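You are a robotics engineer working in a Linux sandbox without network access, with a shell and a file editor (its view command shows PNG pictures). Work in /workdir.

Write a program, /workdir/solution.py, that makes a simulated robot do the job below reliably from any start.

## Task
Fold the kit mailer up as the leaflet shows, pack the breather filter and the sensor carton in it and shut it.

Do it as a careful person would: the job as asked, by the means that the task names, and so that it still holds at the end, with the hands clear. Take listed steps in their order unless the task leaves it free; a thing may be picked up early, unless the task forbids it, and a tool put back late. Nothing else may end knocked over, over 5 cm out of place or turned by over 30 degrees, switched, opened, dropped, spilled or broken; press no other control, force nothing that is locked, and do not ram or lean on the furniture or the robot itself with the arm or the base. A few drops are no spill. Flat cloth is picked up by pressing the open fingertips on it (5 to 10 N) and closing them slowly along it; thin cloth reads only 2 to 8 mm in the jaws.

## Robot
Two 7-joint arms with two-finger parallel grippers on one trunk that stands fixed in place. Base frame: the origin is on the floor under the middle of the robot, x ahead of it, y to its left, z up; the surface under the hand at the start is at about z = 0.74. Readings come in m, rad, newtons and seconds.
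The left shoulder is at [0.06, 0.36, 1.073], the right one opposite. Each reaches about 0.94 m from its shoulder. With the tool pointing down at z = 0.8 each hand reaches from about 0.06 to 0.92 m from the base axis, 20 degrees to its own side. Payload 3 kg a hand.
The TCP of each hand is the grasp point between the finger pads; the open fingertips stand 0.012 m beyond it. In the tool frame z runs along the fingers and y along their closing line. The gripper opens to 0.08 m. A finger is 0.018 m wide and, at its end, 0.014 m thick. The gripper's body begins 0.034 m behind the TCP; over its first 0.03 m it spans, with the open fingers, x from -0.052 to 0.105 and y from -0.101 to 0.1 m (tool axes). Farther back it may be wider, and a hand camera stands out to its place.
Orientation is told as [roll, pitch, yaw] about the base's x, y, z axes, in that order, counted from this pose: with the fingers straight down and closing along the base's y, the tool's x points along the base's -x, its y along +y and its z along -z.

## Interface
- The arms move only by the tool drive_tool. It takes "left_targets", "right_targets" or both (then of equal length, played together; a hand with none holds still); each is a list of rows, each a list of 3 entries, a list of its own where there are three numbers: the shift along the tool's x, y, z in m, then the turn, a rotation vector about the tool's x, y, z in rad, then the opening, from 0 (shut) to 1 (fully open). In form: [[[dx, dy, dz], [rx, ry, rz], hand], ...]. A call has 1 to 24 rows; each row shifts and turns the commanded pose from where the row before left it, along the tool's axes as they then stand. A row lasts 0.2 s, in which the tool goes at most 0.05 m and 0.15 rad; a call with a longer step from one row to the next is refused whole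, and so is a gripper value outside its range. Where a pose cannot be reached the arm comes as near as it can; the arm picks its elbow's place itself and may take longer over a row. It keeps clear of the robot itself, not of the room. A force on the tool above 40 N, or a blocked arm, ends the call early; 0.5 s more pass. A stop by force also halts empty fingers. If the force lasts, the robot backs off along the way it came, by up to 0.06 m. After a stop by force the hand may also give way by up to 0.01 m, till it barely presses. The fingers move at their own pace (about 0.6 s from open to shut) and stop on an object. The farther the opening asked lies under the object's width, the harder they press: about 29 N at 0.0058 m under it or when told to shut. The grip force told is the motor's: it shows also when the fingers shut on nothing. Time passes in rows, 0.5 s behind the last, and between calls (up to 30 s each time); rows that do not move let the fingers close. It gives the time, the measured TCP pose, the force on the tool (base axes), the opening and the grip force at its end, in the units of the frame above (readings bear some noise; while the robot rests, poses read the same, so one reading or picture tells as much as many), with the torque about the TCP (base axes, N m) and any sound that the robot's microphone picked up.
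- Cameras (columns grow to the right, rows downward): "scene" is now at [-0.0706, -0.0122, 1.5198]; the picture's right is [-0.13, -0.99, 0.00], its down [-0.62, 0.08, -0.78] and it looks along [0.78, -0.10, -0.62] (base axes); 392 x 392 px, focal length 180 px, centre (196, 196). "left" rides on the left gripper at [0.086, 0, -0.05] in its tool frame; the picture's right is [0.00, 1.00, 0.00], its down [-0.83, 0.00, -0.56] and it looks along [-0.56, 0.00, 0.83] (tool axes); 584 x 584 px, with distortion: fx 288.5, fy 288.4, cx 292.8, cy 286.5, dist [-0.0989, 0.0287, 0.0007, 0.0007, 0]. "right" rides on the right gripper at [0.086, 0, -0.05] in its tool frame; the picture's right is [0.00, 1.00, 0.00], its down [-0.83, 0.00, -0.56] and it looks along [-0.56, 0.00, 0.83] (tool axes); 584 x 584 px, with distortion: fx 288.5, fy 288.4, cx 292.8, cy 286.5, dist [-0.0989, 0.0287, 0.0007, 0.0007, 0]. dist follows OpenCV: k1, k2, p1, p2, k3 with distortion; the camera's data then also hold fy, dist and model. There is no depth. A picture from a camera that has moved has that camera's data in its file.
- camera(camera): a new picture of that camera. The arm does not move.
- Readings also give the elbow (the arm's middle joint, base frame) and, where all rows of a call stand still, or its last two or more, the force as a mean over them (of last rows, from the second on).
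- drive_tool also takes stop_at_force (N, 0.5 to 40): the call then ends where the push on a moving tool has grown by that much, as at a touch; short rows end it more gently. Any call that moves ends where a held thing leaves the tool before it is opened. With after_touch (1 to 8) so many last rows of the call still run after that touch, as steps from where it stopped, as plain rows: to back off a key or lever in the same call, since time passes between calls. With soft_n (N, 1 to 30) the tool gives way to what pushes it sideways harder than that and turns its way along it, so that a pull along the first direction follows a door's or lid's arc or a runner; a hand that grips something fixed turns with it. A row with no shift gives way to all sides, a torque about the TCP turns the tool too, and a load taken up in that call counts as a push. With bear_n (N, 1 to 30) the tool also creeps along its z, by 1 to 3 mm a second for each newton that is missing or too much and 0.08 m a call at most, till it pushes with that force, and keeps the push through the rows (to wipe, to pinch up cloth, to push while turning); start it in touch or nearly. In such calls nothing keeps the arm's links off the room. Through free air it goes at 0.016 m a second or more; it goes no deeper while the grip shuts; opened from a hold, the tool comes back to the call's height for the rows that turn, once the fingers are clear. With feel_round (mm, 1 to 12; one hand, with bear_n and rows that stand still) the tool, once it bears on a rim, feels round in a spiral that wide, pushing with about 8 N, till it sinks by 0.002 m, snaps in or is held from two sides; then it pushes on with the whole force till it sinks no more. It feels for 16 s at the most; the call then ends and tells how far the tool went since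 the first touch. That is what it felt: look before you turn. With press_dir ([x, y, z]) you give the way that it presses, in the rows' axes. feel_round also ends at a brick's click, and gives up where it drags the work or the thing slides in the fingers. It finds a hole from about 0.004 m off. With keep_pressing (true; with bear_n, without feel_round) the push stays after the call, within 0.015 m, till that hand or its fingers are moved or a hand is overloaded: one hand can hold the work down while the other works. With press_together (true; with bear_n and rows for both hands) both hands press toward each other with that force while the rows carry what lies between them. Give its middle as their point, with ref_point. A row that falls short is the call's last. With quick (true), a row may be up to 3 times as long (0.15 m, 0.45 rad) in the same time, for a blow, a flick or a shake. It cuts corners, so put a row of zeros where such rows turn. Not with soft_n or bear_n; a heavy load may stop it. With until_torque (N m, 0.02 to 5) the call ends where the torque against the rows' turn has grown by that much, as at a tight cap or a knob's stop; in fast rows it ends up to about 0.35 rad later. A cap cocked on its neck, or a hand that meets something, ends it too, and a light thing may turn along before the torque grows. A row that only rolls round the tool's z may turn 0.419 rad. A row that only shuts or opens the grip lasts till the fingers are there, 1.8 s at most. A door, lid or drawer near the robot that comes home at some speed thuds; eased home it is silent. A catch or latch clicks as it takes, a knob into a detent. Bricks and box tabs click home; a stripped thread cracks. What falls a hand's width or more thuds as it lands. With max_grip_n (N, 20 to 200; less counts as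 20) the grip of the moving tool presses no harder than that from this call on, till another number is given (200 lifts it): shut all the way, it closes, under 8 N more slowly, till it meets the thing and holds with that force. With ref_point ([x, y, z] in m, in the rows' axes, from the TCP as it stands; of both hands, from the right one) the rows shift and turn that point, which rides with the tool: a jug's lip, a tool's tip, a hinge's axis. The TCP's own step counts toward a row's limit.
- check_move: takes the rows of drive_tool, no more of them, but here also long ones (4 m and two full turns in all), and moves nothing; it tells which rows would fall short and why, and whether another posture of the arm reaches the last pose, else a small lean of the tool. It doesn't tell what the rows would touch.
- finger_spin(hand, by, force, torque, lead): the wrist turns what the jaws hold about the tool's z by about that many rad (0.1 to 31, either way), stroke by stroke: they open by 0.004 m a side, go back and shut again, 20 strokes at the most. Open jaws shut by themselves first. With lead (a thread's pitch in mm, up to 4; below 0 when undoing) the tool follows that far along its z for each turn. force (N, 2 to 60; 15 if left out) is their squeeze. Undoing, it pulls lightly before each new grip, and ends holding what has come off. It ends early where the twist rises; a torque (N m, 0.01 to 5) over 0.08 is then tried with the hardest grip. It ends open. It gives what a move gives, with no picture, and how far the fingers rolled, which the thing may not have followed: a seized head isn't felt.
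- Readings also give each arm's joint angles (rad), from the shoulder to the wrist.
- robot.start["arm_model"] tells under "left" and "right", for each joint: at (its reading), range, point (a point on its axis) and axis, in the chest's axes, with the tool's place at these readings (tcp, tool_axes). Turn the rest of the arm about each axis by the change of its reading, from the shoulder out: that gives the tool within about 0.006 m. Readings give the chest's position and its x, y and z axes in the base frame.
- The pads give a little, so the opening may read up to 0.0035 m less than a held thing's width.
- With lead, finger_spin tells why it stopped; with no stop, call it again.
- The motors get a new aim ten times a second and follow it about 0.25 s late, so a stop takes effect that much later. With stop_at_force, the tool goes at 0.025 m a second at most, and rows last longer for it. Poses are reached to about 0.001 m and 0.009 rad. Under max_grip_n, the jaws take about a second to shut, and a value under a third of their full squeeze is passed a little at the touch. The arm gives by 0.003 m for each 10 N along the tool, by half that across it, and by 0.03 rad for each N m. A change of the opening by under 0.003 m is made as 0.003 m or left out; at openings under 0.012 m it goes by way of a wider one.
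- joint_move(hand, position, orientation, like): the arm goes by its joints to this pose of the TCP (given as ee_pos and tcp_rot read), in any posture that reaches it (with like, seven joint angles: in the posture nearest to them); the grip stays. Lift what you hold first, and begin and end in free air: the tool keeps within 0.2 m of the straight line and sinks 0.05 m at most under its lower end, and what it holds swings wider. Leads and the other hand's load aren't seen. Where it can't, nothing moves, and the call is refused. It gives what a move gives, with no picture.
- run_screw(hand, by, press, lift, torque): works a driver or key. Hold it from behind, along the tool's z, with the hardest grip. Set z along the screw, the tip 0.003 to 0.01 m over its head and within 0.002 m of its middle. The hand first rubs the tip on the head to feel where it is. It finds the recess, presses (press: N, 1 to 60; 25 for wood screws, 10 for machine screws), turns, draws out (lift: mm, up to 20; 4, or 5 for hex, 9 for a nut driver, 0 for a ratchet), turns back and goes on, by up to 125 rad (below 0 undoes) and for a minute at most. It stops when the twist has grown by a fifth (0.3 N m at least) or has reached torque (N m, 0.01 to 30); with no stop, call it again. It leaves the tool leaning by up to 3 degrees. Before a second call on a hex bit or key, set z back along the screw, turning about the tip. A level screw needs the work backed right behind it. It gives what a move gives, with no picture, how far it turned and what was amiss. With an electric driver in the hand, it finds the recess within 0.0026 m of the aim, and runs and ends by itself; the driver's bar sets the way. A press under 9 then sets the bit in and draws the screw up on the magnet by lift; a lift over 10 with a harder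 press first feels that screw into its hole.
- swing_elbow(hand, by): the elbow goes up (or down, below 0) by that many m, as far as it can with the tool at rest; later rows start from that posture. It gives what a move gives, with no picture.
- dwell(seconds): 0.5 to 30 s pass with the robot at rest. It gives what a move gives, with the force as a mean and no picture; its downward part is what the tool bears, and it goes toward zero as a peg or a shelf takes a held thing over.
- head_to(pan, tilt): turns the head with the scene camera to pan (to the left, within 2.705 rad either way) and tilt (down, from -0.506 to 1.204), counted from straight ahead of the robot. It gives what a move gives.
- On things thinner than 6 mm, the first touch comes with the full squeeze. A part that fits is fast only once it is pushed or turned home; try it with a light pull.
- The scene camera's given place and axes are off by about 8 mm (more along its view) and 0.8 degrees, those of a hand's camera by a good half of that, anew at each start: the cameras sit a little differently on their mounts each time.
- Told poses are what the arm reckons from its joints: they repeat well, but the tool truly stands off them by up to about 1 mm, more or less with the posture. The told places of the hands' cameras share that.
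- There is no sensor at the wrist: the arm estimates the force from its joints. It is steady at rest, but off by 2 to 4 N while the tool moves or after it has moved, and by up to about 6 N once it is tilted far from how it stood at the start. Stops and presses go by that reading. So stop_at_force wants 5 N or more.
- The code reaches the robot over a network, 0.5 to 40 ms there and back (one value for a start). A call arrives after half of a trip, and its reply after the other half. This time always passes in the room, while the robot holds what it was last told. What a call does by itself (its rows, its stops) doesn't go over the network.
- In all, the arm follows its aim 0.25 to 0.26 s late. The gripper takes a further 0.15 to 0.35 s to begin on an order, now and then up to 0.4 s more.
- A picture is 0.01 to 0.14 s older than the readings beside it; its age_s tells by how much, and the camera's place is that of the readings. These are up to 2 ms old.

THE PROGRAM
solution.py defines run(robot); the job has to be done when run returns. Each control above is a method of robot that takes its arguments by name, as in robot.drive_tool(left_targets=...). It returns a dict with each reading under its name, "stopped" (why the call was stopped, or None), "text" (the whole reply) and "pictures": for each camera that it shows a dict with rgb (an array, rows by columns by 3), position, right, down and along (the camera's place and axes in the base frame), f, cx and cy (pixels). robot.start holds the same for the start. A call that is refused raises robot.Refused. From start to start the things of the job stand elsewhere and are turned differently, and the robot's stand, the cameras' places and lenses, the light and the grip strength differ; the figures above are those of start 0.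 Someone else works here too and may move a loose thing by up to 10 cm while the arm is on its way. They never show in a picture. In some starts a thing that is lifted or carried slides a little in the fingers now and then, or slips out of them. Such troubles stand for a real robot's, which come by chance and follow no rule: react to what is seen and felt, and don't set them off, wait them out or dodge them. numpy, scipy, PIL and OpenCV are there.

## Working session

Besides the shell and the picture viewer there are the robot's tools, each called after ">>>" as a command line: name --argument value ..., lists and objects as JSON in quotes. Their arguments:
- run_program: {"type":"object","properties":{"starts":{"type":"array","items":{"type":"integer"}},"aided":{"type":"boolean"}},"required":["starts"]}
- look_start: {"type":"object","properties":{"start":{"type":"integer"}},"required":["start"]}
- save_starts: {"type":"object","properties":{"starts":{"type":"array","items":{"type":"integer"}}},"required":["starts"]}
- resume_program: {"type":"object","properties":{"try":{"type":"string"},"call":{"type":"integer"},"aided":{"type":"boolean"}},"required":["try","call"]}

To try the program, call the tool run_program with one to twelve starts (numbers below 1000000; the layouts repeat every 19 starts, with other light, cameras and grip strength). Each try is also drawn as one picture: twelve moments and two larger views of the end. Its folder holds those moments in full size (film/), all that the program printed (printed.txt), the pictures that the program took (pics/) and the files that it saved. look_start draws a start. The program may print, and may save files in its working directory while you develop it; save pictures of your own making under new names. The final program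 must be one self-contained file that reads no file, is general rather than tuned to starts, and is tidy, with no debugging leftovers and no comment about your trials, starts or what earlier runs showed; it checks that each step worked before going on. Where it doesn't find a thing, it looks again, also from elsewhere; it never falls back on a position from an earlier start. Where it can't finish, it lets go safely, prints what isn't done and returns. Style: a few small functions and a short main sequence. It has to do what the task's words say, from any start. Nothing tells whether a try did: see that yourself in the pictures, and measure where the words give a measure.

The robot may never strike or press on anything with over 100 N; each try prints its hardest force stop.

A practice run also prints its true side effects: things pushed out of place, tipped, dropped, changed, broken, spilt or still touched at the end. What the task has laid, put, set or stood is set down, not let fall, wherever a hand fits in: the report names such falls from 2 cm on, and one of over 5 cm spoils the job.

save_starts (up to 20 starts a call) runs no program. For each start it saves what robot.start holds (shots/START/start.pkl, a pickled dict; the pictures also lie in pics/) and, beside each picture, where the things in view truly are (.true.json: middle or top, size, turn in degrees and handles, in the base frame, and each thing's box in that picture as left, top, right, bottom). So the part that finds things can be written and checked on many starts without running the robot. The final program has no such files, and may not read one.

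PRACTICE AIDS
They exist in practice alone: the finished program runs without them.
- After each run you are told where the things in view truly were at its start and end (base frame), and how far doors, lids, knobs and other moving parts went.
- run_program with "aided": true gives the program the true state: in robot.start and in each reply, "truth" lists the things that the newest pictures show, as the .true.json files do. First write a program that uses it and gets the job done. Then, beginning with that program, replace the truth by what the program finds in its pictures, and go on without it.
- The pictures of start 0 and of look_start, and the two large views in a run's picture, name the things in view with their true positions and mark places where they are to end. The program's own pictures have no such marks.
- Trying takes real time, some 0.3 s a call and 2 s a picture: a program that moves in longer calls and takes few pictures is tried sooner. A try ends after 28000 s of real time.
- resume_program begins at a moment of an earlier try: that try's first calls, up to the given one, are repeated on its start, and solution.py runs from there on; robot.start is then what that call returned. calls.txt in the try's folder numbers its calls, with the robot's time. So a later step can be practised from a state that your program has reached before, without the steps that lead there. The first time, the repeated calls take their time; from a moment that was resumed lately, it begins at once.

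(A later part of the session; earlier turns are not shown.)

```bash
cd /workdir; cat mk lg; wc dev/*.py; cat dev/base.py
```

```text
#!/bin/bash
cd /workdir; cat dev/base.py dev/model.py dev/steps.py dev/$1.py > solution.py; python3 -c "import ast;ast.parse(open('solution.py').read())"
#!/bin/bash
cd /workdir; for D in $(ls -d runs/* | tail -${1:-1}); do echo $D; cat $D/log.txt | cut -c1-${2:-220}; grep -A12 Traceback $D/printed.txt; done
  192  1462 10011 dev/base.py
   18    94   883 dev/e1.py
   26   149  1234 dev/e10.py
   20    97   815 dev/e11.py
   16    79   705 dev/e12.py
    9    38   365 dev/e13.py
    8    42   373 dev/e14.py
   11    67   523 dev/e15.py
   11    53   500 dev/e16.py
    5    18   170 dev/e17.py
    5    26   282 dev/e18.py
   37   255  1627 dev/e2.py
   27   163  1252 dev/e3.py
   12    70   541 dev/e4.py
   28   202  1529 dev/e5.py
   14    94   771 dev/e6.py
   18   105   865 dev/e7.py
   16   140   985 dev/e8.py
   23   185  1223 dev/e9.py
   35   117  2205 dev/geo.py
   97  1162  7362 dev/model.py
   14    32   533 dev/mont.py
   11    43   658 dev/off.py
  300  2819 16936 dev/steps.py
  110   932  5055 dev/steps_old.py
 1063  8444 57403 total
import re, numpy as np, cv2
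from scipy.spatial.transform import Rotation as Rot

DOWN = np.diag([-1.0, 1.0, -1.0])
TABLE = 740.0
def Rx(a): return Rot.from_euler('x', a, degrees=True).as_matrix()
def Ry(a): return Rot.from_euler('y', a, degrees=True).as_matrix()
def Rz(a): return Rot.from_euler('z', a, degrees=True).as_matrix()
def rpy_to_R(rpy): return Rot.from_euler('xyz', rpy).as_matrix() @ DOWN
def V(*a): return np.array(a, float)
def sind(a): return np.sin(np.radians(a))
def cosd(a): return np.cos(np.radians(a))
UP = V(0, 0, 1)
np.set_printoptions(suppress=True)
def log(*a):
    with open('log.txt', 'a') as f: print(*a, file=f)

def P(p, R, g=None, tip=(0, 0, 12)):
    """pose with the tool point tip at p (mm, work frame); g opening in mm"""
    return (V(*p) - R @ V(*tip), R, g)

def hand_boxes(g):
    B = [((0, 0, 34 - 68 - 39), (22, 102, 39)), ((0, 0, -135), (42, 42, 35)), ((90, 0, -68), (17, 13, 17)), ((50, 0, -88), (28, 6, 12))]
    for sy in (-1, 1): B += [((0, sy * (g / 2 + 7), 3), (9, 7, 9)), ((0, sy * (g / 2 + 16), -20), (10, 10, 14))]
    return [(V(*c), V(*e)) for c, e in B]
CORNERS = np.array(np.meshgrid(*[(-1, 1)] * 3)).reshape(3, -1).T
def lowest(pose):
    p, R, g = pose
    return min(((CORNERS * e + c) @ R[2]).min() for c, e in hand_boxes(g or 0)) + p[2]
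def above(pose, z=1.5):
    return (pose[0] + V(0, 0, max(0, z - lowest(pose))), pose[1], pose[2])
GRID = np.array(np.meshgrid(*[np.linspace(-1, 1, 9)] * 3)).reshape(3, -1).T
GRID = GRID[np.abs(GRID).max(1) > .99]
def hand_gap(a, b):
    best = (1e9, None)
    for (p, R, g), (q, S, k) in ((a, b), (b, a)):
        for i, (c, e) in enumerate(hand_boxes(g)):
            pts = ((GRID * e + c) @ R.T + p - q) @ S
            for j, (c2, e2) in enumerate(hand_boxes(k)):
                d = np.abs(pts - c2) - e2
                d = (np.linalg.norm(np.maximum(d, 0), axis=1) + np.minimum(d.max(1), 0)).min()
                if d < best[0]: best = (round(d), (i, j))
    return best

def short(n): return ''.join(w[0] for w in n.split()[2:]) if n != 'kit mailer lid' else 'lid'
class Stop(Exception): pass
class Bot:
    def __init__(s, robot):
        s.r = robot
        s.last = robot.start
        s.p = {}; s.R = {}; s.g = {}
        s.n = 0; s.clicks = 0; s.moved = []; s.T = {}; s.A = {}; s.warn = True
        for h in ('left', 'right'):
            s.sync(h)
            s.g[h] = min(80, s.last[h + '_gripper_width'] * 1e3)
            if s.last[h + '_gripper_force'] > 10: s.g[h] = 0
        s.o = V(0, 0, TABLE); s.B = np.eye(3)
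    def call(s, name, **kw):
        s.n += 1
        r = getattr(s.r, name)(**kw)
        s.last = {**s.last, **r}
        for l in r['text'].split('\n'):
            if l.startswith('heard'):
                s.clicks += l.count('click')
                if name != 'drive_tool': log('   !', l)
        return r
    def frame(s, x, y, th):
        s.o = V(x, y, TABLE); s.B = Rz(th); s.th = th
    def sync(s, h):
        s.p[h] = np.array(s.last[h + '_ee_pos']) * 1e3; s.R[h] = rpy_to_R(s.last[h + '_tcp_rot'])
    def where(s, h, tip=(0, 0, 12)):
        p = np.array(s.last[h + '_ee_pos']) * 1e3; R = rpy_to_R(s.last[h + '_tcp_rot'])
        return s.B.T @ (p + R @ V(*tip) - s.o)
    def cmd(s, h):
        return s.B.T @ (s.p[h] - s.o), s.B.T @ s.R[h], s.g[h]
    def force(s, h): return s.B.T @ s.last[h + '_wrist_force']
    def shift(s, h, d, g=None):
        p, R, _ = s.cmd(h); return (p + V(*d), R, g)
    def rows(s, h, p, R, g, n):
        out = []
        p0, R0 = s.p[h], s.R[h]
        rv = Rot.from_matrix(R0.T @ R).as_rotvec() / n
        Rk = R0
        for k in range(n):
            out.append([(Rk.T @ (p - p0) / n / 1e3).tolist(), rv.tolist(), g / 80])
            Rk = Rk @ Rot.from_rotvec(rv).as_matrix()
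        s.p[h], s.R[h], s.g[h] = p, R, g
        return out
    def path(s, step=40, turn=0.13, opts={}, **tg):
        tg = {h: (v if isinstance(v, list) else [v]) for h, v in tg.items()}
        N = max(len(v) for v in tg.values()); s.moved = list(tg)
        rows = {h + '_targets': [] for h in tg}; track = {h: [] for h in tg}
        A = s.angles(); cloud = {n: placed(n, v, A) for n, v in SAMPLES.items()}; near = {}
        for k in range(N):
            n = 1; T = {}
            for h, v in tg.items():
                p, R, g = v[min(k, len(v) - 1)]
                if step > 6 and lowest((p, R, s.g[h] if g is None else g)) < 0: log('   LOW', h, k); raise Stop
                p, R = s.o + s.B @ p, s.B @ R
                g = s.g[h] if g is None else g
                T[h] = (p, R, g)
                n = max(n, int(np.ceil(np.linalg.norm(p - s.p[h]) / step - 1e-6)), int(np.ceil(Rot.from_matrix(s.R[h].T @ R).magnitude() / turn - 1e-6)))
            for h in T:
                a, Ra = s.p[h], s.R[h]
                rows[h + '_targets'] += s.rows(h, *T[h], n)
                track[h] += [(a + (s.p[h] - a) * f, Ra @ Rot.from_rotvec(Rot.from_matrix(Ra.T @ s.R[h]).as_rotvec() * f).as_matrix(), s.g[h]) for f in np.arange(1, n + 1) / n]
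                rv = Rot.from_matrix(Ra.T @ s.R[h]).as_rotvec(); m = 1 + int(max(np.linalg.norm(s.p[h] - a) / 20, np.linalg.norm(rv) / 0.15))
                for f in np.arange(1, m + 1) / m:
                    G = card_gaps((s.B.T @ (a + f * (s.p[h] - a) - s.o), s.B.T @ Ra @ Rot.from_rotvec(rv * f).as_matrix(), s.g[h]), None, range(4), cloud)
                    for key, d in G.items():
                        if d < near.get((h[0],) + key, (2,))[0]: near[(h[0],) + key] = (d, k)
            if k == N - 1 or k % 3 == 0:
                gap = hand_gap(*[(s.p[h], s.R[h], s.g[h]) for h in ('left', 'right')])
                if gap[0] < 8: log('   hands', gap, k)
        if near and s.warn: log('   near', *[f"{k[0]}.{k[1]}/{k[2]} {d:.0f}@{i}" for k, (d, i) in near.items()])
        if s.warn and any(d < -2.5 and k[1] != 'body' for k, (d, i) in near.items()): raise Stop
        n = len(next(iter(rows.values()))); i = 0; stops = 0
        while i < n:
            s.call('drive_tool', **{k: v[i:i + 24] for k, v in rows.items()}, **opts)
            notes = [l for l in s.last['text'].split('\n') if not l.startswith(('left_', 'right_', 'clock', 'chest', 'head', 'left joints', 'right joints', 'stops so far'))]
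            if notes: log('   !', *[n[:200] for n in notes])
            if not s.last['stopped']: i += 24; continue
            stops += 1; s.moved = ['left', 'right']; s.show('STOP'); s.moved = list(tg)
            if 'stop_at_force' in opts:
                for h in tg: s.sync(h)
                return False
            m = re.search(r'in row (\d+)', s.last['text'])
            if stops > 2 or not m: s.snap('scene', 'left', 'right'); raise Stop
            for h in s.p:
                if h not in tg:
                    want = s.p[h], s.R[h]; s.sync(h); s.call('drive_tool', **{h + '_targets': s.rows(h, *want, s.g[h], 3)})
            i += int(m.group(1)) - 1; rest = {h: track[h][i:] for h in tg}; far = 1
            for h in tg:
                s.sync(h); far = max(far, int(np.ceil(np.linalg.norm(rest[h][0][0] - s.p[h]) / step)), int(np.ceil(Rot.from_matrix(s.R[h].T @ rest[h][0][1]).magnitude() / turn)))
            for h in tg:
                track[h] = [rest[h][0]] * (far - 1) + rest[h]
                rows[h + '_targets'] = s.rows(h, *rest[h][0], far) + sum((s.rows(h, *t, 1) for t in rest[h][1:]), [])
            i = 0; n = len(track[h])
        for h in tg:
            e = np.linalg.norm(np.array(s.last[h + '_ee_pos']) * 1e3 - s.p[h])
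            if e > 18:
                s.show(f'OFF {h} {e:.0f}'); s.snap('scene', 'left', 'right'); raise Stop
        return True
    def grip(s, h, g, **opts):
        p, R, _ = s.cmd(h); s.path(opts=opts, **{h: (p, R, g)})
    def wait(s, t): s.call('dwell', seconds=t)
    def snap(s, *cams):
        for c in cams: s.call('camera', camera=c)
    def things(s):
        T = s.last.get('truth') or []
        if isinstance(T, dict): T = T['things']
        return {t['name']: t for t in T}
    def angles(s):
        s.A.update({short(n): t['now'] for n, t in s.things().items() if 'now' in t}); return s.A
    def locate(s):
        T = s.things(); m = T['kit mailer']; th = m['yaw'] + 90
        L = []
        for n, t in T.items():
            k = {'left outer wall': (0, 108.2), 'right outer wall': (0, -108.2), 'back wall': (66.4, 0), 'front wall': (-66.4, 0)}.get(n[11:])
            if k: L.append((V(*k), V(*t['pivot'][:2]) * 1e3))
        L.append((V(0, 0), V(*m['centre'][:2]) * 1e3))
        A = np.array([a for a, _ in L]); W = np.array([w for _, w in L])
        if len(L) > 2:
            a = A - A.mean(0); w = W - W.mean(0)
            th = np.degrees(np.arctan2((a[:, 0] * w[:, 1] - a[:, 1] * w[:, 0]).sum(), (a * w).sum()))
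        c = W.mean(0) - Rz(th)[:2, :2] @ A.mean(0)
        s.frame(*c, th); log('located', c.round(1), round(th, 1))
    def show(s, tag='', hands=('left', 'right')):
        T = s.things()
        ab = lambda n: ''.join(w[0] for w in n.split()[2:]) if n != 'kit mailer lid' else 'lid'
        txt = ' '.join(sorted(f"{ab(n)}={t['now']:.0f}" for n, t in T.items() if 'now' in t and abs(t['now']) > 1.5 and (abs(t['now'] - s.T.get(n, 0)) > 1 or tag.endswith('free'))))
        s.T.update({n: t['now'] for n, t in T.items() if 'now' in t})
        if 'kit mailer' in T:
            m = T['kit mailer']
            c = s.B.T @ (V(*m['centre']) * 1e3 - s.o)
            txt += f" | {c.round(0)} {m['yaw'] + 90 - s.th:.0f} t{m['tilt']}"
        if hands == ('left', 'right'): hands = s.moved
        for h in hands:
            txt += f" | {h[0]} {s.where(h).round(1)} F{s.force(h).round(0)} {arm_gaps(s, h)}"
        log(f'{s.n}/{s.last["clock"]:.0f}s', tag, txt)

L0 = Rz(-90) @ DOWN
R0 = Rz(90) @ DOWN

def run(robot):
    try: main(Bot(robot))
    except Stop: pass
def park(b, *hands):
    o, th = b.o.copy(), b.th
    b.frame(0, 0, 0)
    b.path(**{h: P((430, 330, 200), L0) if h == 'left' else P((430, -330, 200), R0) for h in hands})
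    b.frame(o[0], o[1], th)
```

```bash
cd /workdir; cat dev/model.py; cat dev/steps.py
```

```text
def mirrored(poly): return poly + [(x, -y) for x, y in poly[::-1]]
def blank():
    """name: parent, a point of the crease, the way the panel leads from it, outline; as the blank lies flat"""
    T = {'floor': (None, (0, 0), (1, 0), mirrored([(-66.4, 108.2), (66.4, 108.2)])),
         'fw': ('floor', (-66.4, 0), (-1, 0), mirrored([(-66.4, 105), (-129.4, 105)])),
         'bw': ('floor', (66.4, 0), (1, 0), mirrored([(66.4, 105), (129.4, 105)])),
         'lid': ('bw', (129.4, 0), (1, 0), mirrored([(129.4, 97), (259, 97)])),
         'tf': ('lid', (259, 0), (1, 0), mirrored([(259, 92), (296, 92), (310, 86), (315.5, 72)]))}
    for n, s in (('l', 1), ('r', -1)):
        def add(name, parent, y, poly): T[n + name] = (parent, (0, s * y), (0, s), [(a, s * c) for a, c in poly])
        for name, parent, k in (('fe', 'fw', -1), ('be', 'bw', 1)):
            add(name, parent, 105, [(k * a, c) for a, c in ((68, 105), (68, 166), (111, 166), (125, 140), (127, 105))])
        add('ow', 'floor', 108.2, [(-66, 108.2), (-66, 171.2), (66, 171.2), (66, 108.2)])
        add('wt', n + 'ow', 171.2, [(-66, 171.2), (-62, 178.2), (62, 178.2), (66, 171.2)])
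        add('iw', n + 'wt', 178.2, [(-62, 178.2), (-59.5, 238), (59.5, 238), (62, 178.2)])
        add('lw', 'lid', 97, [(131, 97), (137, 115), (155, 135), (185, 150), (233, 150), (250, 97)])
    return T
BLANK = blank()

def placed(name, pts, A):
    """where points of a panel, given as the blank lies flat, are when the creases stand at angles A"""
    pts = np.array(pts, float)
    if pts.shape[-1] == 2: pts = np.concatenate([pts, np.full(pts.shape[:-1] + (1,), 1.5)], -1)
    while name != 'floor':
        parent, at, out, _ = BLANK[name]
        at = V(*at, 1.5)
        pts = (pts - at) @ Rot.from_rotvec(np.cross(V(*out, 0), UP) * np.radians(A.get(name, 0))).as_matrix().T + at
        name = parent
    return pts

def _samples(poly):
    c = np.array(poly, np.float32); lo, hi = c.min(0), c.max(0)
    pts = [(x, y) for x in np.arange(lo[0], hi[0], 8) for y in np.arange(lo[1], hi[1], 8) if cv2.pointPolygonTest(c, (float(x), float(y)), False) >= 0]
    for a, d in zip(c, np.roll(c, -1, 0)): pts += list(np.linspace(a, d, 2 + int(np.linalg.norm(d - a) / 4)))
    return np.array(pts)
SAMPLES = {n: _samples(v[3]) for n, v in BLANK.items()}
PARTS = ['body', 'link', 'cam', 'bracket', 'pad-', 'finger-', 'pad+', 'finger+']
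def card_gaps(pose, A, parts=range(8), cloud=None):
    p, R, g = pose; out = {}
    cloud = cloud or {n: placed(n, v, A) for n, v in SAMPLES.items()}
    B = hand_boxes(g)
    for n, pts in cloud.items():
        q = (pts - p) @ R
        for i in parts:
            c, e = B[i]
            d = np.abs(q - c) - e
            if i == 1: d = np.c_[np.hypot(q[:, 0], q[:, 1]) - 42, d[:, 2]]
            out[PARTS[i], n] = (np.linalg.norm(np.maximum(d, 0), axis=1) + np.minimum(d.max(1), 0)).min() - 1.5
    return out

ARM = {'left': {'at': [0.21014, -0.30194, 0.14137, 2.45411, 0.04939, 0.98698, 0.31643], 'point': [[0.06, 0.36, 0.0], [0.06, 0.36, 0.0], [-0.0319, 0.3796, 0.3017], [0.042, 0.352, 0.326], [0.3882, 0.2338, 0.1831], [0.3882, 0.2338, 0.1831], [0.4718, 0.2064, 0.0761]], 'axis': [[0.0, 0.0, -1.0], [0.2086, 0.978, 0.0], [0.2908, -0.062, -0.9548], [0.3381, 0.9402, 0.0419], [-0.7927, 0.2605, 0.5511], [0.3127, 0.9499, 0.0008], [-0.0004, -0.0007, 1.0]], 'tcp': [0.4719, 0.2064, -0.0239], 'tool_axes': [[-1.0, 0.0016, -0.0004], [0.0016, 1.0, 0.0007], [0.0004, 0.0007, -1.0]], 'range': [[-2.86234, 2.86234], [-1.72788, 1.72788], [-2.86234, 2.86234], [0.10472, 3.03687], [-2.86234, 2.86234], [-0.57596, 3.12414], [-3.64774, 2.07694]]}, 'right': {'at': [0.24504, 0.22777, 0.08482, 1.97414, -0.02356, 0.94056, 0.34174], 'point': [[0.06, -0.36, 0.0], [0.06, -0.36, 0.0], [0.1292, -0.3427, 0.3078], [0.2052, -0.3165, 0.2893], [0.544, -0.1981, 0.1296], [0.544, -0.1981, 0.1296], [0.6269, -0.1686, 0.0226]], 'axis': [[0.0, 0.0, 1.0], [-0.2426, 0.9701, 0.0], [0.2191, 0.0548, 0.9742], [-0.3217, 0.9466, 0.0191], [0.7613, 0.2706, -0.5893], [-0.3349, 0.9423, 0.0001], [0.0001, 0.0001, -1.0]], 'tcp': [0.6269, -0.1686, -0.0774], 'tool_axes': [[-1.0, 0.0002, -0.0001], [0.0002, 1.0, 0.0001], [0.0001, 0.0001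, -1.0]], 'range': [[-2.86234, 2.86234], [-1.72788, 1.72788], [-2.86234, 2.86234], [0.10472, 3.03687], [-2.86234, 2.86234], [-0.57596, 3.12414], [-3.64774, 2.07694]]}}
def fk(h, q):
    m = ARM[h]; R = np.eye(3); t = np.zeros(3); pts = []; axes = []
    for p, a, q0, qi in zip(m['point'], m['axis'], m['at'], q):
        p, a = R @ V(*p) * 1e3 + t, R @ V(*a); a /= np.linalg.norm(a)
        pts.append(p + V(0, 0, 1073)); axes.append(a)
        D = Rot.from_rotvec(a * (qi - q0)).as_matrix(); R = D @ R; t = D @ (t - p) + p
    return pts, axes, R @ V(*m['tcp']) * 1e3 + t + V(0, 0, 1073), R @ np.array(m['tool_axes']).T
def seg_gap(pts, a, c, r):
    u = np.clip((pts - a) @ (c - a) / ((c - a) @ (c - a)), 0, 1)
    return np.linalg.norm(pts - a - u[:, None] * (c - a), axis=1).min() - r
def arm_gaps(b, h):
    pts, ax, tcp, R = fk(h, b.last[h + '_joint angles']); w = pts[4]; z = R[:, 2]
    caps = {'l6': (tcp - 180 * z, tcp - 250 * z, 45), 'w-': (w, w - 80 * ax[5], 52), 'fore': (w, pts[3], 45)}
    q = b.last[h + '_joint angles']; u = (w - pts[0]) / np.linalg.norm(w - pts[0]); e = pts[3] - pts[0]; side = np.cross(UP, u); side /= np.linalg.norm(side)
    out = [f'sw{np.degrees(np.arctan2(e @ side * SIDE[h], e @ np.cross(u, side))):.0f} q{q[4]:.1f},{q[5]:.1f},{q[6]:.1f}']
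    for k, (a, c, r) in caps.items():
        d, n = min((seg_gap(placed(n, SAMPLES[n], b.angles()) @ b.B.T + b.o, a, c, r), n) for n in SAMPLES)
        if d < 25: out.append(f'{h[0]}.{k}/{n}={d:.0f}')
    return ' '.join(out)

def swivel(h, pts):
    u = pts[4] - pts[0]; u = u / np.linalg.norm(u); e = pts[3] - pts[0]
    side = np.cross(UP, u); side /= np.linalg.norm(side)
    return np.arctan2(e @ side * (1 if h == 'left' else -1), e @ np.cross(u, side))
def ik(h, p, R, sw, q=None, n=60):
    """joint angles for a tool pose in the base frame; the elbow swung outward by sw degrees (None: least motion)"""
    s = 1 if h == 'left' else -1
    q = V(0.1 * s, 0.5, -0.4 * s, 2.1, 0.3 * s, 0.9, 0) if q is None else np.array(q, float)
    for _ in range(n):
        pts, ax, tcp, T = fk(h, q)
        e = np.r_[(p - tcp) / 300, Rot.from_matrix(R @ T.T).as_rotvec()]
        J = np.array([np.r_[np.cross(a, tcp - c) / 300, a] for c, a in zip(pts, ax)]).T
        if sw is not None:
            s0 = swivel(h, pts)
            J = np.vstack([J, [(swivel(h, fk(h, q + 1e-4 * d)[0]) - s0) / 1e-4 for d in np.eye(7)]]); e = np.r_[e, np.radians(sw) - s0]
        if np.abs(e).max() < 1e-3: break
        dq = J.T @ np.linalg.solve(J @ J.T + 1e-3 * np.eye(len(e)), e)
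        q = q + dq / max(1, np.abs(dq).max() / 0.4)
    return q, np.abs(e).max()
def capsules(h, q):
    pts, ax, tcp, R = fk(h, q); w = pts[4]; z = R[:, 2]; y = R[:, 1]
    return {'hand': (tcp - 73 * z - 65 * y, tcp - 73 * z + 65 * y, 40), 'l6': (tcp - 130 * z, tcp - 250 * z, 45), 'w': (w, w - 80 * ax[5], 52), 'fore': (w - 60 * ax[5], pts[3], 50), 'elbow': (pts[3] - 60 * ax[3], pts[3] + 60 * ax[3], 65)}
def arms_gap(ql, qr):
    A, B = capsules('left', ql), capsules('right', qr)
    return min((round(seg_gap(np.linspace(a[0], a[1], 12), c[0], c[1], a[2] + c[2])), i, j) for i, a in A.items() for j, c in B.items())
SIDE = {'left': 1, 'right': -1}
OUT = {'left': L0, 'right': R0}
OTHER = {'left': 'right', 'right': 'left'}

def hold(b, h, x, y, R, g, force=18, zc=3.0, side=(0, 0)):
    """press with the lowest corner of the fingers"""
    low = min((R @ V(sx * 9, sy * (g / 2 + 14), 0))[2] for sx in (-1, 1) for sy in (-1, 1))
    b.path(**{h: [P((x, y, 70), R, g), P((x, y, zc + 18 - low), R)]})
    b.path(step=5, **{h: P((x, y, zc + 4 - low), R)})
    f0 = b.force(h)
    b.path(step=1.2, **{h: P((x, y, zc - low - 0.3 * force), R)})
    for _ in range(2):
        e = b.force(h) - f0 - V(*side, force)
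        b.path(step=3, **{h: b.shift(h, np.clip(e * V(.35, .35, .33), -4, 4))})
    b.show('hold', [h])

def lift_off(b, h, dz=60):
    b.path(step=15, **{h: b.shift(h, (0, 0, dz))})

def arc(hinge, out, r, a):
    return V(*hinge, 1.5) + V(*out, 0) * r * cosd(a) + UP * r * sind(a)

def face(R, way, g=0):
    """the fingertips' edge that leads when the hand moves that way"""
    w = R.T @ way
    return V(9 * np.sign(w[0]), 0, 12) if abs(w[0]) > abs(w[1]) else V(0, (14 + g / 2) * np.sign(w[1]), 12)

def edge_lift(b, h, R, hinge, out, r, top, push):
    o3 = V(*out, 0); tip = face(R, -o3)
    at = lambda a, d, z: P(arc(hinge, out, r, a) + o3 * d + UP * (z - 1.5), R, 0, tip)
    b.path(**{h: [at(0, 7, 60), at(0, 7, 15), at(0, 7, 4)]})
    f0 = b.force(h)
    b.path(step=0.7, **{h: at(0, 7, -2)})
    z = -1.5
    d = -push
    b.path(step=2, **{h: [at(0, 7, z), at(0, d, z)]}); b.show('in', [h])
    b.path(step=1.5, **{h: at(0, d, z + 6)}); b.show(f'z{z:.1f}', [h])
    a0 = np.degrees(6 / r)
    A = np.linspace(a0, top, 16)
    b.path(step=r / 15, **{h: [at(a, d, z) for a in A[:6]]}); b.show('up', [h])
    b.path(step=r / 15, **{h: [at(a, d, z) for a in A[6:]]}); b.show('up', [h])
    b.path(**{h: b.shift(h, o3 * (0.3 * r + 25) + UP * 10)}); b.show('free', [h])

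def catch(b, h, R, hinge, out, r, a0=10, depth=20):
    """raise a flap that rests above a0 with the outer pad, and pinch it"""
    o3 = V(*out, 0); s = np.sign(R[:, 1] @ o3)
    pad = lambda p, g: P(p, R, g, (0, s * g / 2, 12))
    start = arc(hinge, out, r + 8, 0)
    b.path(**{h: [pad(start + UP * 70, 50), pad(start + UP * 8, 50)]})
    b.path(step=3, **{h: pad(start + UP * 2, 50)})
    pts = []
    for a in np.arange(a0, 90.1, 5):
        k = max(0, a - 55) / 35
        p = arc(hinge, out, r - 0.5, a) + o3 * 1.5 * sind(a) - UP * (9 + k * (depth - 9))
        pts.append(pad(p, 50 - 40 * k))
    for i in range(0, len(pts), 6):
        b.path(step=8, **{h: pts[i:i + 6]}); b.show('up', [h])
    b.path(step=3, **{h: P(arc(hinge, out, r - depth, 90), R, 0)})
    b.grip(h, 0); b.show('pinched'); log(b.last[h + '_gripper_width'], b.last[h + '_gripper_force'])
    if b.last[h + '_gripper_width'] < 0.001: raise Stop

def overfold_front(b, h, y):
    R = OUT[h]; s = np.sign(R[0, 1])
    b.grip(h, 30)
    pad = lambda a, g=30: P(arc((-66.4, y), (-1, 0), 48, a) + 1.5 * V(-sind(a), 0, -cosd(a)), R, g, (0, -s * g / 2, 12))
    b.path(step=6, **{h: [pad(a) for a in range(90, 151, 5)]}); b.show('over')
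    b.wait(1)
    b.path(step=6, **{h: [pad(a) for a in (153, 156)]}); b.show('over')
    b.wait(4); b.show('over')
    b.path(step=10, **{h: [pad(a) for a in range(150, 70, -10)]}); lift_off(b, h, 80); b.show('free')

def prise(b, h, R, hinge, out, rn, top, push):
    o3 = V(*out, 0); tip = face(R, -o3)
    at = lambda a, d, z: P(arc(hinge, out, rn(a), a) + o3 * d + UP * (z - 1.5), R, 0, tip)
    b.path(**{h: [at(0, 7, 80), at(0, 7, 15), at(0, 7, 3)]}); b.show('near')
    b.path(step=0.3, **{h: at(0, 7, -1.5)}); b.show('table')
    b.path(step=1, **{h: [at(0, 7, -0.3), at(0, -push, -0.3)]}); b.show('in')
    b.path(step=1.5, **{h: at(0, -push, 4.5)})
    A = np.linspace(0, top, 11)[1:]
    for i in (0, 5):
        b.path(step=rn(0) / 15, **{h: [at(a, -push, -1.5) for a in A[i:i + 5]]}); b.show('up')
    b.wait(1)
    b.path(**{h: at(top, 30 + rn(0) * (1 - cosd(top)), 0)}); b.show('free')

def raise_back(b, h, y, top=163):
    hinge = (66.4, y); tip = V(9, 0, 12)
    rn = lambda a: np.interp(a, [0, 16, 37, 50, 63, 77, 90], [249.1, 248.5, 247, 245, 242.5, 240, 238])
    prise(b, h, Ry(-4) @ OUT[h], hinge, (1, 0), rn, 35, 7)
    R = lambda a: Ry(np.interp(a, [25, 60, 90, 122], [-4, 0, 0, 30])) @ DOWN
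    edge = lambda a: above(P(arc(hinge, (1, 0), rn(a) + 2, a) - UP * np.interp(a, [8, 12, 30, 45, 90], [24, 24, 18, 12, 10]), R(a), 0, tip), 2)
    on = lambda a, r: P(arc(hinge, (1, 0), r, a) + 1.5 * V(sind(a), 0, -cosd(a)), R(a), 0, tip)
    p, R0_, _ = edge(5)
    b.path(**{h: [(p + V(12, 0, 100), R0_, 0), (p + V(12, 0, 5), R0_, 0)]}); b.path(step=4, **{h: [(p + V(12, 0, 0), R0_, 0), (p - V(4, 0, 0), R0_, 0)]})
    b.warn = False
    for a0 in (10, 35, 60):
        b.path(step=20, **{h: [edge(a) for a in range(a0, a0 + 26, 5)]}); b.show('up')
    b.path(step=25, **{h: [on(a, 236) for a in range(95, 121, 5)]}); b.show('120')
    b.path(step=20, **{h: [on(122, 180), on(124, 120), on(126, 70)]}); b.show('slid')
    b.path(step=5, **{h: [on(a, 56) for a in range(130, 151, 5)]}); b.show('over')
    for a in np.linspace(154, top, 3):
        b.path(step=2, **{h: on(a, 56)}); b.wait(1); b.show('over')
    b.wait(2); b.show('over')
    b.path(step=10, **{h: [on(a, 58) for a in (145, 135, 125)]})
    b.path(step=30, **{h: [on(122, 120), on(120, 235)] + [on(a, 235) for a in range(110, 74, -10)] + [on(72, 300)]}); b.show('free')
    b.warn = True

def fold_ear(b, h, back, top=166):
    s = SIDE[h]; k = 1 if back else -1
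    def at(e, dz=0):
        d, n = V(-k * sind(e), s * cosd(e), 0), V(k * cosd(e), s * sind(e), 0)
        R = Rx(-s * 15) @ DOWN
        if back:
            turn, tx, ty = (np.interp(e, [25, 45, 65, 90, 130], v) for v in ([0, 45, 90, 90, 90], [30, 30, 20, 15, 8], [0, 12, 22, 22, 15]))
            R = Rx(-s * tx) @ Ry(-ty) @ Rz(s * turn) @ OUT[h]
        reach = 1.5 + 9 * abs(R[:, 0] @ n) + 14 * abs(R[:, 1] @ n)
        rho = np.interp(e, [30, 90], [48, 42])
        lean = np.interp(e, [100, 160], [0, 8]) if back else 0
        return P(V(k * 66.4 + lean, s * 105, np.interp(e, [-10, 40, 90, 130], [22, 30, 36, 38]) + dz) + rho * d + reach * n, R, 0)
    e0 = -38
    p, R, _ = at(e0)
    b.path(**{h: [(p + V(0, s * 50, 75), R, 0), (p, R, 0)]})
    b.warn = False
    b.path(step=10, **{h: [at(e) for e in np.arange(e0, 27, 8)]}); b.show('ear26')
    b.path(step=10, **{h: [at(e) for e in np.arange(34, 91, 8)]}); b.show('ear90')
    b.path(step=8, **{h: [at(e) for e in np.linspace(95, top, 10)]}); b.show('ear'); b.wait(1.5)
    b.path(step=15, **{h: [at(e) for e in np.linspace(top, 70, 6)] + [at(70, 50)]}); b.show('ear free')
    b.warn = True

def pinch_front(b, h, y, press=6, to=None):
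    R = Rx(-SIDE[h] * 15) @ OUT[h]
    b.path(**{h: [P((-76, SIDE[h] * 190, 130), R, 60), P((-76, y, 100), R, 60), P((-76, y, 43), R, 60)]})
    b.path(step=3, **{h: P((-66.4, y, 43), R, 20)}); b.grip(h, 0); b.show('pinched', [h]); log(b.last[h + '_gripper_width'])
    if to:
        grip = b.cmd(h); b.path(step=2, **{h: b.shift(h, (0, 0, 2))}); b.frame(*to)
        b.path(step=12, turn=0.05, **{h: (grip[0] + V(0, 0, 2), grip[1], 0)}); b.show('carried'); press += 2
    b.path(step=1, **{h: b.shift(h, (0, 0, -press))}); b.show('down', [h])

def let_go(b, h, press=6):
    b.path(step=2, **{h: b.shift(h, (0, 0, press))}); b.grip(h, 30); lift_off(b, h, 50)
    b.path(**{h: b.shift(h, (-20, SIDE[h] * 150, 40))})

def right_back(b, h):
    s = SIDE[h]; R = OUT[h]; at = lambda x, z=160: P((x, s * 138, z), R, 0)
    b.path(**{h: [P((40, s * 240, 200), R, 0), at(175, 215), at(175)]})
    b.warn = False
    b.path(step=10, **{h: at(50)}); b.show('pushed')
    b.path(**{h: [at(110), at(110, 215), P((0, s * 240, 200), R, 0)]}); b.show('free')
    b.warn = True

def roll_side(b, h, x=-35, r=132.8, start=0):
    c0 = b.clicks; s = SIDE[h]; n = h[0]; out = (0, s); o3 = V(0, s, 0); hinge = (x, s * 108.2)
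    rn = lambda a: r - np.interp(a, [0, 22, 47, 75, 100], [0, 1.2, 3, 5, 6.5])
    lead = lambda p, R, g=0: P(p, R, g, face(R, -o3, g))
    at = lambda a, d, z, R=DOWN: lead(arc(hinge, out, rn(a), a) + o3 * d + UP * (z - 1.5), R)
    if start == 0: prise(b, h, DOWN, hinge, out, rn, 50, 6)
    RL = Rx(-s * 18) @ DOWN
    b.path(**{h: [at(25, 40, 0, RL), above(at(8, 20, -12, RL), 4)]}); b.show('free')
    b.warn = False
    for A in (range(8, 41, 4), range(45, 81, 5)):
        b.path(step=10, **{h: [above(at(a, -7, -np.interp(a, [8, 60, 80], [12, 14, 15]), RL), 3) for a in A]}); b.show('up')
    def on(a, t, i, u, lean, g, pad=False):
        p = placed(n + 'iw', (x, s * (178.2 + u), 0), {n + 'ow': a, n + 'wt': t, n + 'iw': i})
        R = Rx(-s * lean) @ DOWN
        return P(p, R, g, (0, -s * (g / 2 + (0 if pad else 14)), 12))
    b.path(step=8, **{h: [on(78, 17, 15, 45, 10, 0), on(86, 19, 17, 44, 0, 0)]}); b.show('vertical')
    b.path(step=5, **{h: on(86, 19, 17, 44, 0, 56)}); b.show('open')
    b.path(step=8, **{h: [on(91, t, t, 44, 0, 56) for t in (24, 30, 35, 40, 44.5)]}); b.show('level')
    pad = lambda y, z, g: P((x, s * y, z), DOWN, g, (0, -s * g / 2, 12))
    b.path(step=6, **{h: [pad(68, 55, 56), pad(66, 30, 56)]}); b.show('down')
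    b.path(step=1.5, **{h: [pad(111 - g, 26, g) for g in (48, 40, 32, 24, 16)]}); b.show('g16')
    b.path(step=3, **{h: P((x, s * 104.7, 26), DOWN, 0)}); b.wait(0.5); b.show('g0'); log(b.last[h + '_gripper_width'], b.last[h + '_gripper_force'])
    tw = lambda t: P((x, s * 104.7, 29), Ry(t) @ DOWN, 0, (0, 0, 3))
    b.path(step=2, **{h: tw(0)})
    for _ in range(3):
        if b.clicks - c0 >= 2: break
        b.path(turn=0.035, **{h: [tw(4), tw(-4), tw(0)]}); b.show('twisted')
    b.grip(h, 26); b.path(step=1, **{h: P((x, s * 104.7, 14), DOWN, 26)}); b.show('pressed')
    b.path(step=3, **{h: P((x, s * 104.7, 24), DOWN, 40)}); lift_off(b, h, 70); b.show('free')
    b.warn = True

def set_back(b, h, a=78, lean=24):
    s = SIDE[h]
    at = lambda a, t, g, dz=0: P((66.4 + 30 * cosd(a) - 45 * sind(a), s * 105, 1.5 + 30 * sind(a) + 45 * cosd(a) + dz), Ry(t) @ DOWN, g)
    b.warn = False
    b.path(**{h: [P((-10, s * 150, 110), DOWN, 44), P((0, s * 105, 80), DOWN, 44), at(a, -6, 44, 10), at(a, -6, 44)]})
    b.grip(h, 0); b.show('ear pinched'); log(b.last[h + '_gripper_width'])
    b.path(step=4, **{h: [at((a + 90) / 2, 0, 0), at(90, 0, 0, -3)]}); b.show('pulled')
    for t in (lean / 2, lean):
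        b.path(turn=0.05, **{h: at(90, t, 0, -3)}); b.show('leaned')
    b.wait(1)
    b.path(turn=0.05, **{h: at(90, 0, 0, -3)}); b.show('upright'); b.grip(h, 30); lift_off(b, h, 70); b.show('free')
    b.warn = True

def home(b, h, R=DOWN, sw=50):
    p = V(520, SIDE[h] * 400, TABLE + 230)
    b.path(**{h: (b.B.T @ (p - b.o), b.B.T @ R, None)})
    q, e = ik(h, p, R, sw)
    r = b.call('joint_move', hand=h, position=(p / 1e3).tolist(), orientation=Rot.from_matrix(R @ DOWN.T).as_euler('xyz').tolist(), like=q.tolist())
    b.show('home', [h])

def lid_back(b, h, y=0):
    at = lambda x, z=232: P((x, y, z), DOWN, 0)
    b.warn = False
    b.path(**{h: [at(100, 290), at(-50, 290), at(-50)]})
    b.path(step=10, **{h: at(80)}); b.show('lid pushed')
    b.path(**{h: [at(30), at(30, 290)]}); b.show('free')
    b.warn = True

def pack(b, h, c, yaw, width, z, y):
    s = SIDE[h]; R = Rz((yaw + 90) % 180 - 90) @ DOWN
    b.path(**{h: [P((c[0], s * 300, 120), R, 80), P((*c, 70), R, 80)]})
    b.path(step=10, **{h: P((*c, z), R, 80)})
    b.grip(h, width - 3, max_grip_n=20); b.show('grasped'); log(b.last[h + '_gripper_width'], b.last[h + '_gripper_force'])
    b.path(step=25, **{h: [P((*c, 60), R), P((c[0], s * 290, 80), R), P((-10, s * 290, 110), DOWN), P((-10, y, 110), DOWN), P((0, y, 90), DOWN), P((0, y, z + 12), DOWN)]})
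    b.path(step=1.5, **{h: P((0, y, z + 3.5), DOWN)}); b.show('set')
    b.grip(h, width + 12, max_grip_n=200); b.path(**{h: [P((0, y, 110), DOWN), P((-40, s * 300, 150), DOWN)]}); b.show('free')

def pinch_flap(b, h, lid=-2, press=8):
    s = SIDE[h]; R = Rx(-s * 18) @ OUT[h]
    c = placed('tf', (259 + 22, s * 60), {'bw': 89, 'lid': lid}); c0 = placed('tf', (259 + 22, s * 60), {'bw': 89, 'lid': 0})
    b.path(**{h: [P((c[0] - 30, s * 230, 280), R, 70), P(c + V(0, s * 25, 70), R, 70), P(c, R, 70)]})
    b.grip(h, 0); b.show('flap pinched'); log(b.last[h + '_gripper_width'])
    b.path(step=3, **{h: [P(c0, R), P(c0 - UP * press, R)]}); b.show('down')

def fold_wing(b, h, top=170):
    s = SIDE[h]
    def at(e, dz=0):
        d, n = V(-sind(e), s * cosd(e), 0), V(cosd(e), s * sind(e), 0)
        turn, tx, ty = (np.interp(e, [25, 45, 65, 90, 130], v) for v in ([0, 30, 70, 90, 90], [20, 20, 20, 15, 10], [0, 5, 15, 20, 15]))
        R = Rx(-s * tx) @ Ry(-ty) @ Rz(s * turn) @ OUT[h]
        reach = 1.5 + 9 * abs(R[:, 0] @ n) + 14 * abs(R[:, 1] @ n)
        return P(V(68.5, s * 97, 150 + dz) + 40 * d + reach * n, R, 0)
    p, R, _ = at(-25)
    b.path(**{h: [(p + V(-40, s * 110, 30), R, 0), (p + V(0, s * 60, 20), R, 0), (p, R, 0)]})
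    b.warn = False
    b.path(step=10, **{h: [at(e) for e in np.arange(-25, 27, 8)]}); b.show('wing26')
    b.path(step=10, **{h: [at(e) for e in np.arange(34, 91, 8)]}); b.show('wing90')
    b.path(step=8, **{h: [at(e) for e in np.linspace(95, top, 10)]}); b.show('wing')
    for e in (176, 182):
        b.path(step=2, **{h: at(e)}); b.show('wing')
    b.wait(2)
    b.path(step=15, **{h: [at(e) for e in np.linspace(top, 70, 6)]}); b.path(**{h: b.shift(h, (-20, s * 80, 40))}); b.show('wing free')
    b.warn = True

def crease_flap(b, h, top=105, back=-40):
    s = SIDE[h]; R = Rx(-s * 18) @ OUT[h]
    at = lambda l, a, g=0: P(placed('tf', (281, s * 60), {'bw': 90, 'lid': l, 'tf': a}), Ry(-l - a) @ R, g)
    b.warn = False
    for F in (np.linspace(0, .5, 6), np.linspace(.6, 1, 5)):
        b.path(step=15, turn=0.08, **{h: [at(back * min(1, 1.5 * f), top * f) for f in F]}); b.show('flap')
    b.wait(1)
    b.path(step=15, turn=0.1, **{h: [at(back * (1 - f), top + f * (50 - top)) for f in np.linspace(.2, 1, 5)]}); b.show('flap back')
    b.grip(h, 30); p, R, g = b.cmd(h)
    b.path(**{h: [(p - R[:, 2] * 50, R, g), P((-40, s * 230, 260), Rx(-s * 35) @ OUT[h], 0)]}); b.show('free')
    b.warn = True

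def wings_in(b, end=52):
    def at(h, l, e, off=0, dz=0):
        s = SIDE[h]; R = Rx(-s * 35) @ OUT[h]
        p = placed(h[0] + 'lw', (222, s * 135, 0), {'bw': 90, 'lid': l, h[0] + 'lw': e})
        return P(p + V(0, s * off, dz), R, 0, face(R, V(0, -s, 0)))
    both = lambda L: {h: [at(h, *a) for a in L] for h in SIDE}
    b.path(**both([(0, 70, 90, 50), (0, 70, 35)])); b.warn = False
    b.path(step=5, **both([(0, 70, 5), (0, 100)])); b.show('wings held')
    for L in ((4, 8, 12, 16), (20, 25, 30, 35), np.linspace(40, end, 4)):
        b.path(step=7, **both([(l, 100, 0, -2) for l in L])); b.show('lid')
    b.path(**both([(end, 90, 25), (end, 90, 80, 60)])); b.show('free')
    b.warn = True

def hold_wall(b, h, depth=7):
    s = SIDE[h]; R = Rx(-s * 25) @ OUT[h]; tip = V(-4, 0, 12)
    at = lambda z, out=0: P((0, s * (110.2 + out), z), R, 80, tip)
    b.path(**{h: [at(150, 110), at(85, 10), at(71)]})
    b.path(step=1.2, **{h: at(66 - depth)}); b.show('hold', [h])

def close_lid(b, h, y):
    s = SIDE[h]; k = np.sign(OUT[h][0, 1])
    A = lambda l, a: {'bw': 90, 'lid': l, 'tf': a}
    rear = lambda p, g, t=0: P(p, Ry(t) @ OUT[h], g, (0, k * g / 2, 12))
    front = lambda p, g, t=0: P(p, Ry(t) @ OUT[h], g, (0, -k * g / 2, 12))
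    on_lid = lambda l, q: placed('lid', (259 - q, y, 0), A(l, 0))
    b.path(**{h: [P((0, s * 200, 300), OUT[h], 80), rear(on_lid(-14, 8) + UP * 80, 80), rear(on_lid(-14, 8), 80)]})
    b.warn = False
    for L in (range(-10, 21, 5), range(25, 56, 5)):
        b.path(step=10, **{h: [rear(on_lid(l, 8), 80) for l in L]}); b.show('lid')
    b.path(step=15, **{h: [rear(on_lid(l, 8), 80) for l in (45, 35, 25, 20)] + [rear(on_lid(20, -40), 66)]}); b.show('free')
    def both(l, a, g=66, gap=3):
        F = placed('tf', (297, y, 0), A(l, a))
        Q = min((placed('lid', (259 - q, y, -gap), A(l, 0)) for q in np.arange(10, 110)), key=lambda Q: abs(np.linalg.norm(Q - F) - g))
        return front(F, g, np.degrees(np.arctan2(F[2] - Q[2], Q[0] - F[0])))
    p, R, g = both(28, 54)
    b.path(**{h: [(p - R[:, 2] * 45, R, g), (p - R[:, 2] * 8, R, g)]})
    for L in ([(28, 54), (36, 57), (44, 62)], [(46, 70), (48, 78), (50, 86)], [(52, 95), (54, 104), (57, 112)], [(61, 113), (65, 112)], [(68, 110), (71, 107)]):
        b.path(step=5, turn=0.06, **{h: [both(*la) for la in L]}); b.show(f'{L[-1]}')
    b.snap(h)
    p, R, g = b.cmd(h); Q = p + R @ V(0, k * g / 2, 12); t = np.degrees(np.arctan2(-R[0, 2], -R[2, 2]))
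    b.path(step=4, **{h: [rear((-2, y, 66 + 68 * np.tan(np.radians(f))), 80, t) for f in (19, 14, 8, 3, 0)]}); b.show('shut')
    b.path(step=1, **{h: rear((-2, y, 62), 80, t)}); b.show('pressed')
    lift_off(b, h, 100); b.show('free')
    b.warn = True
```

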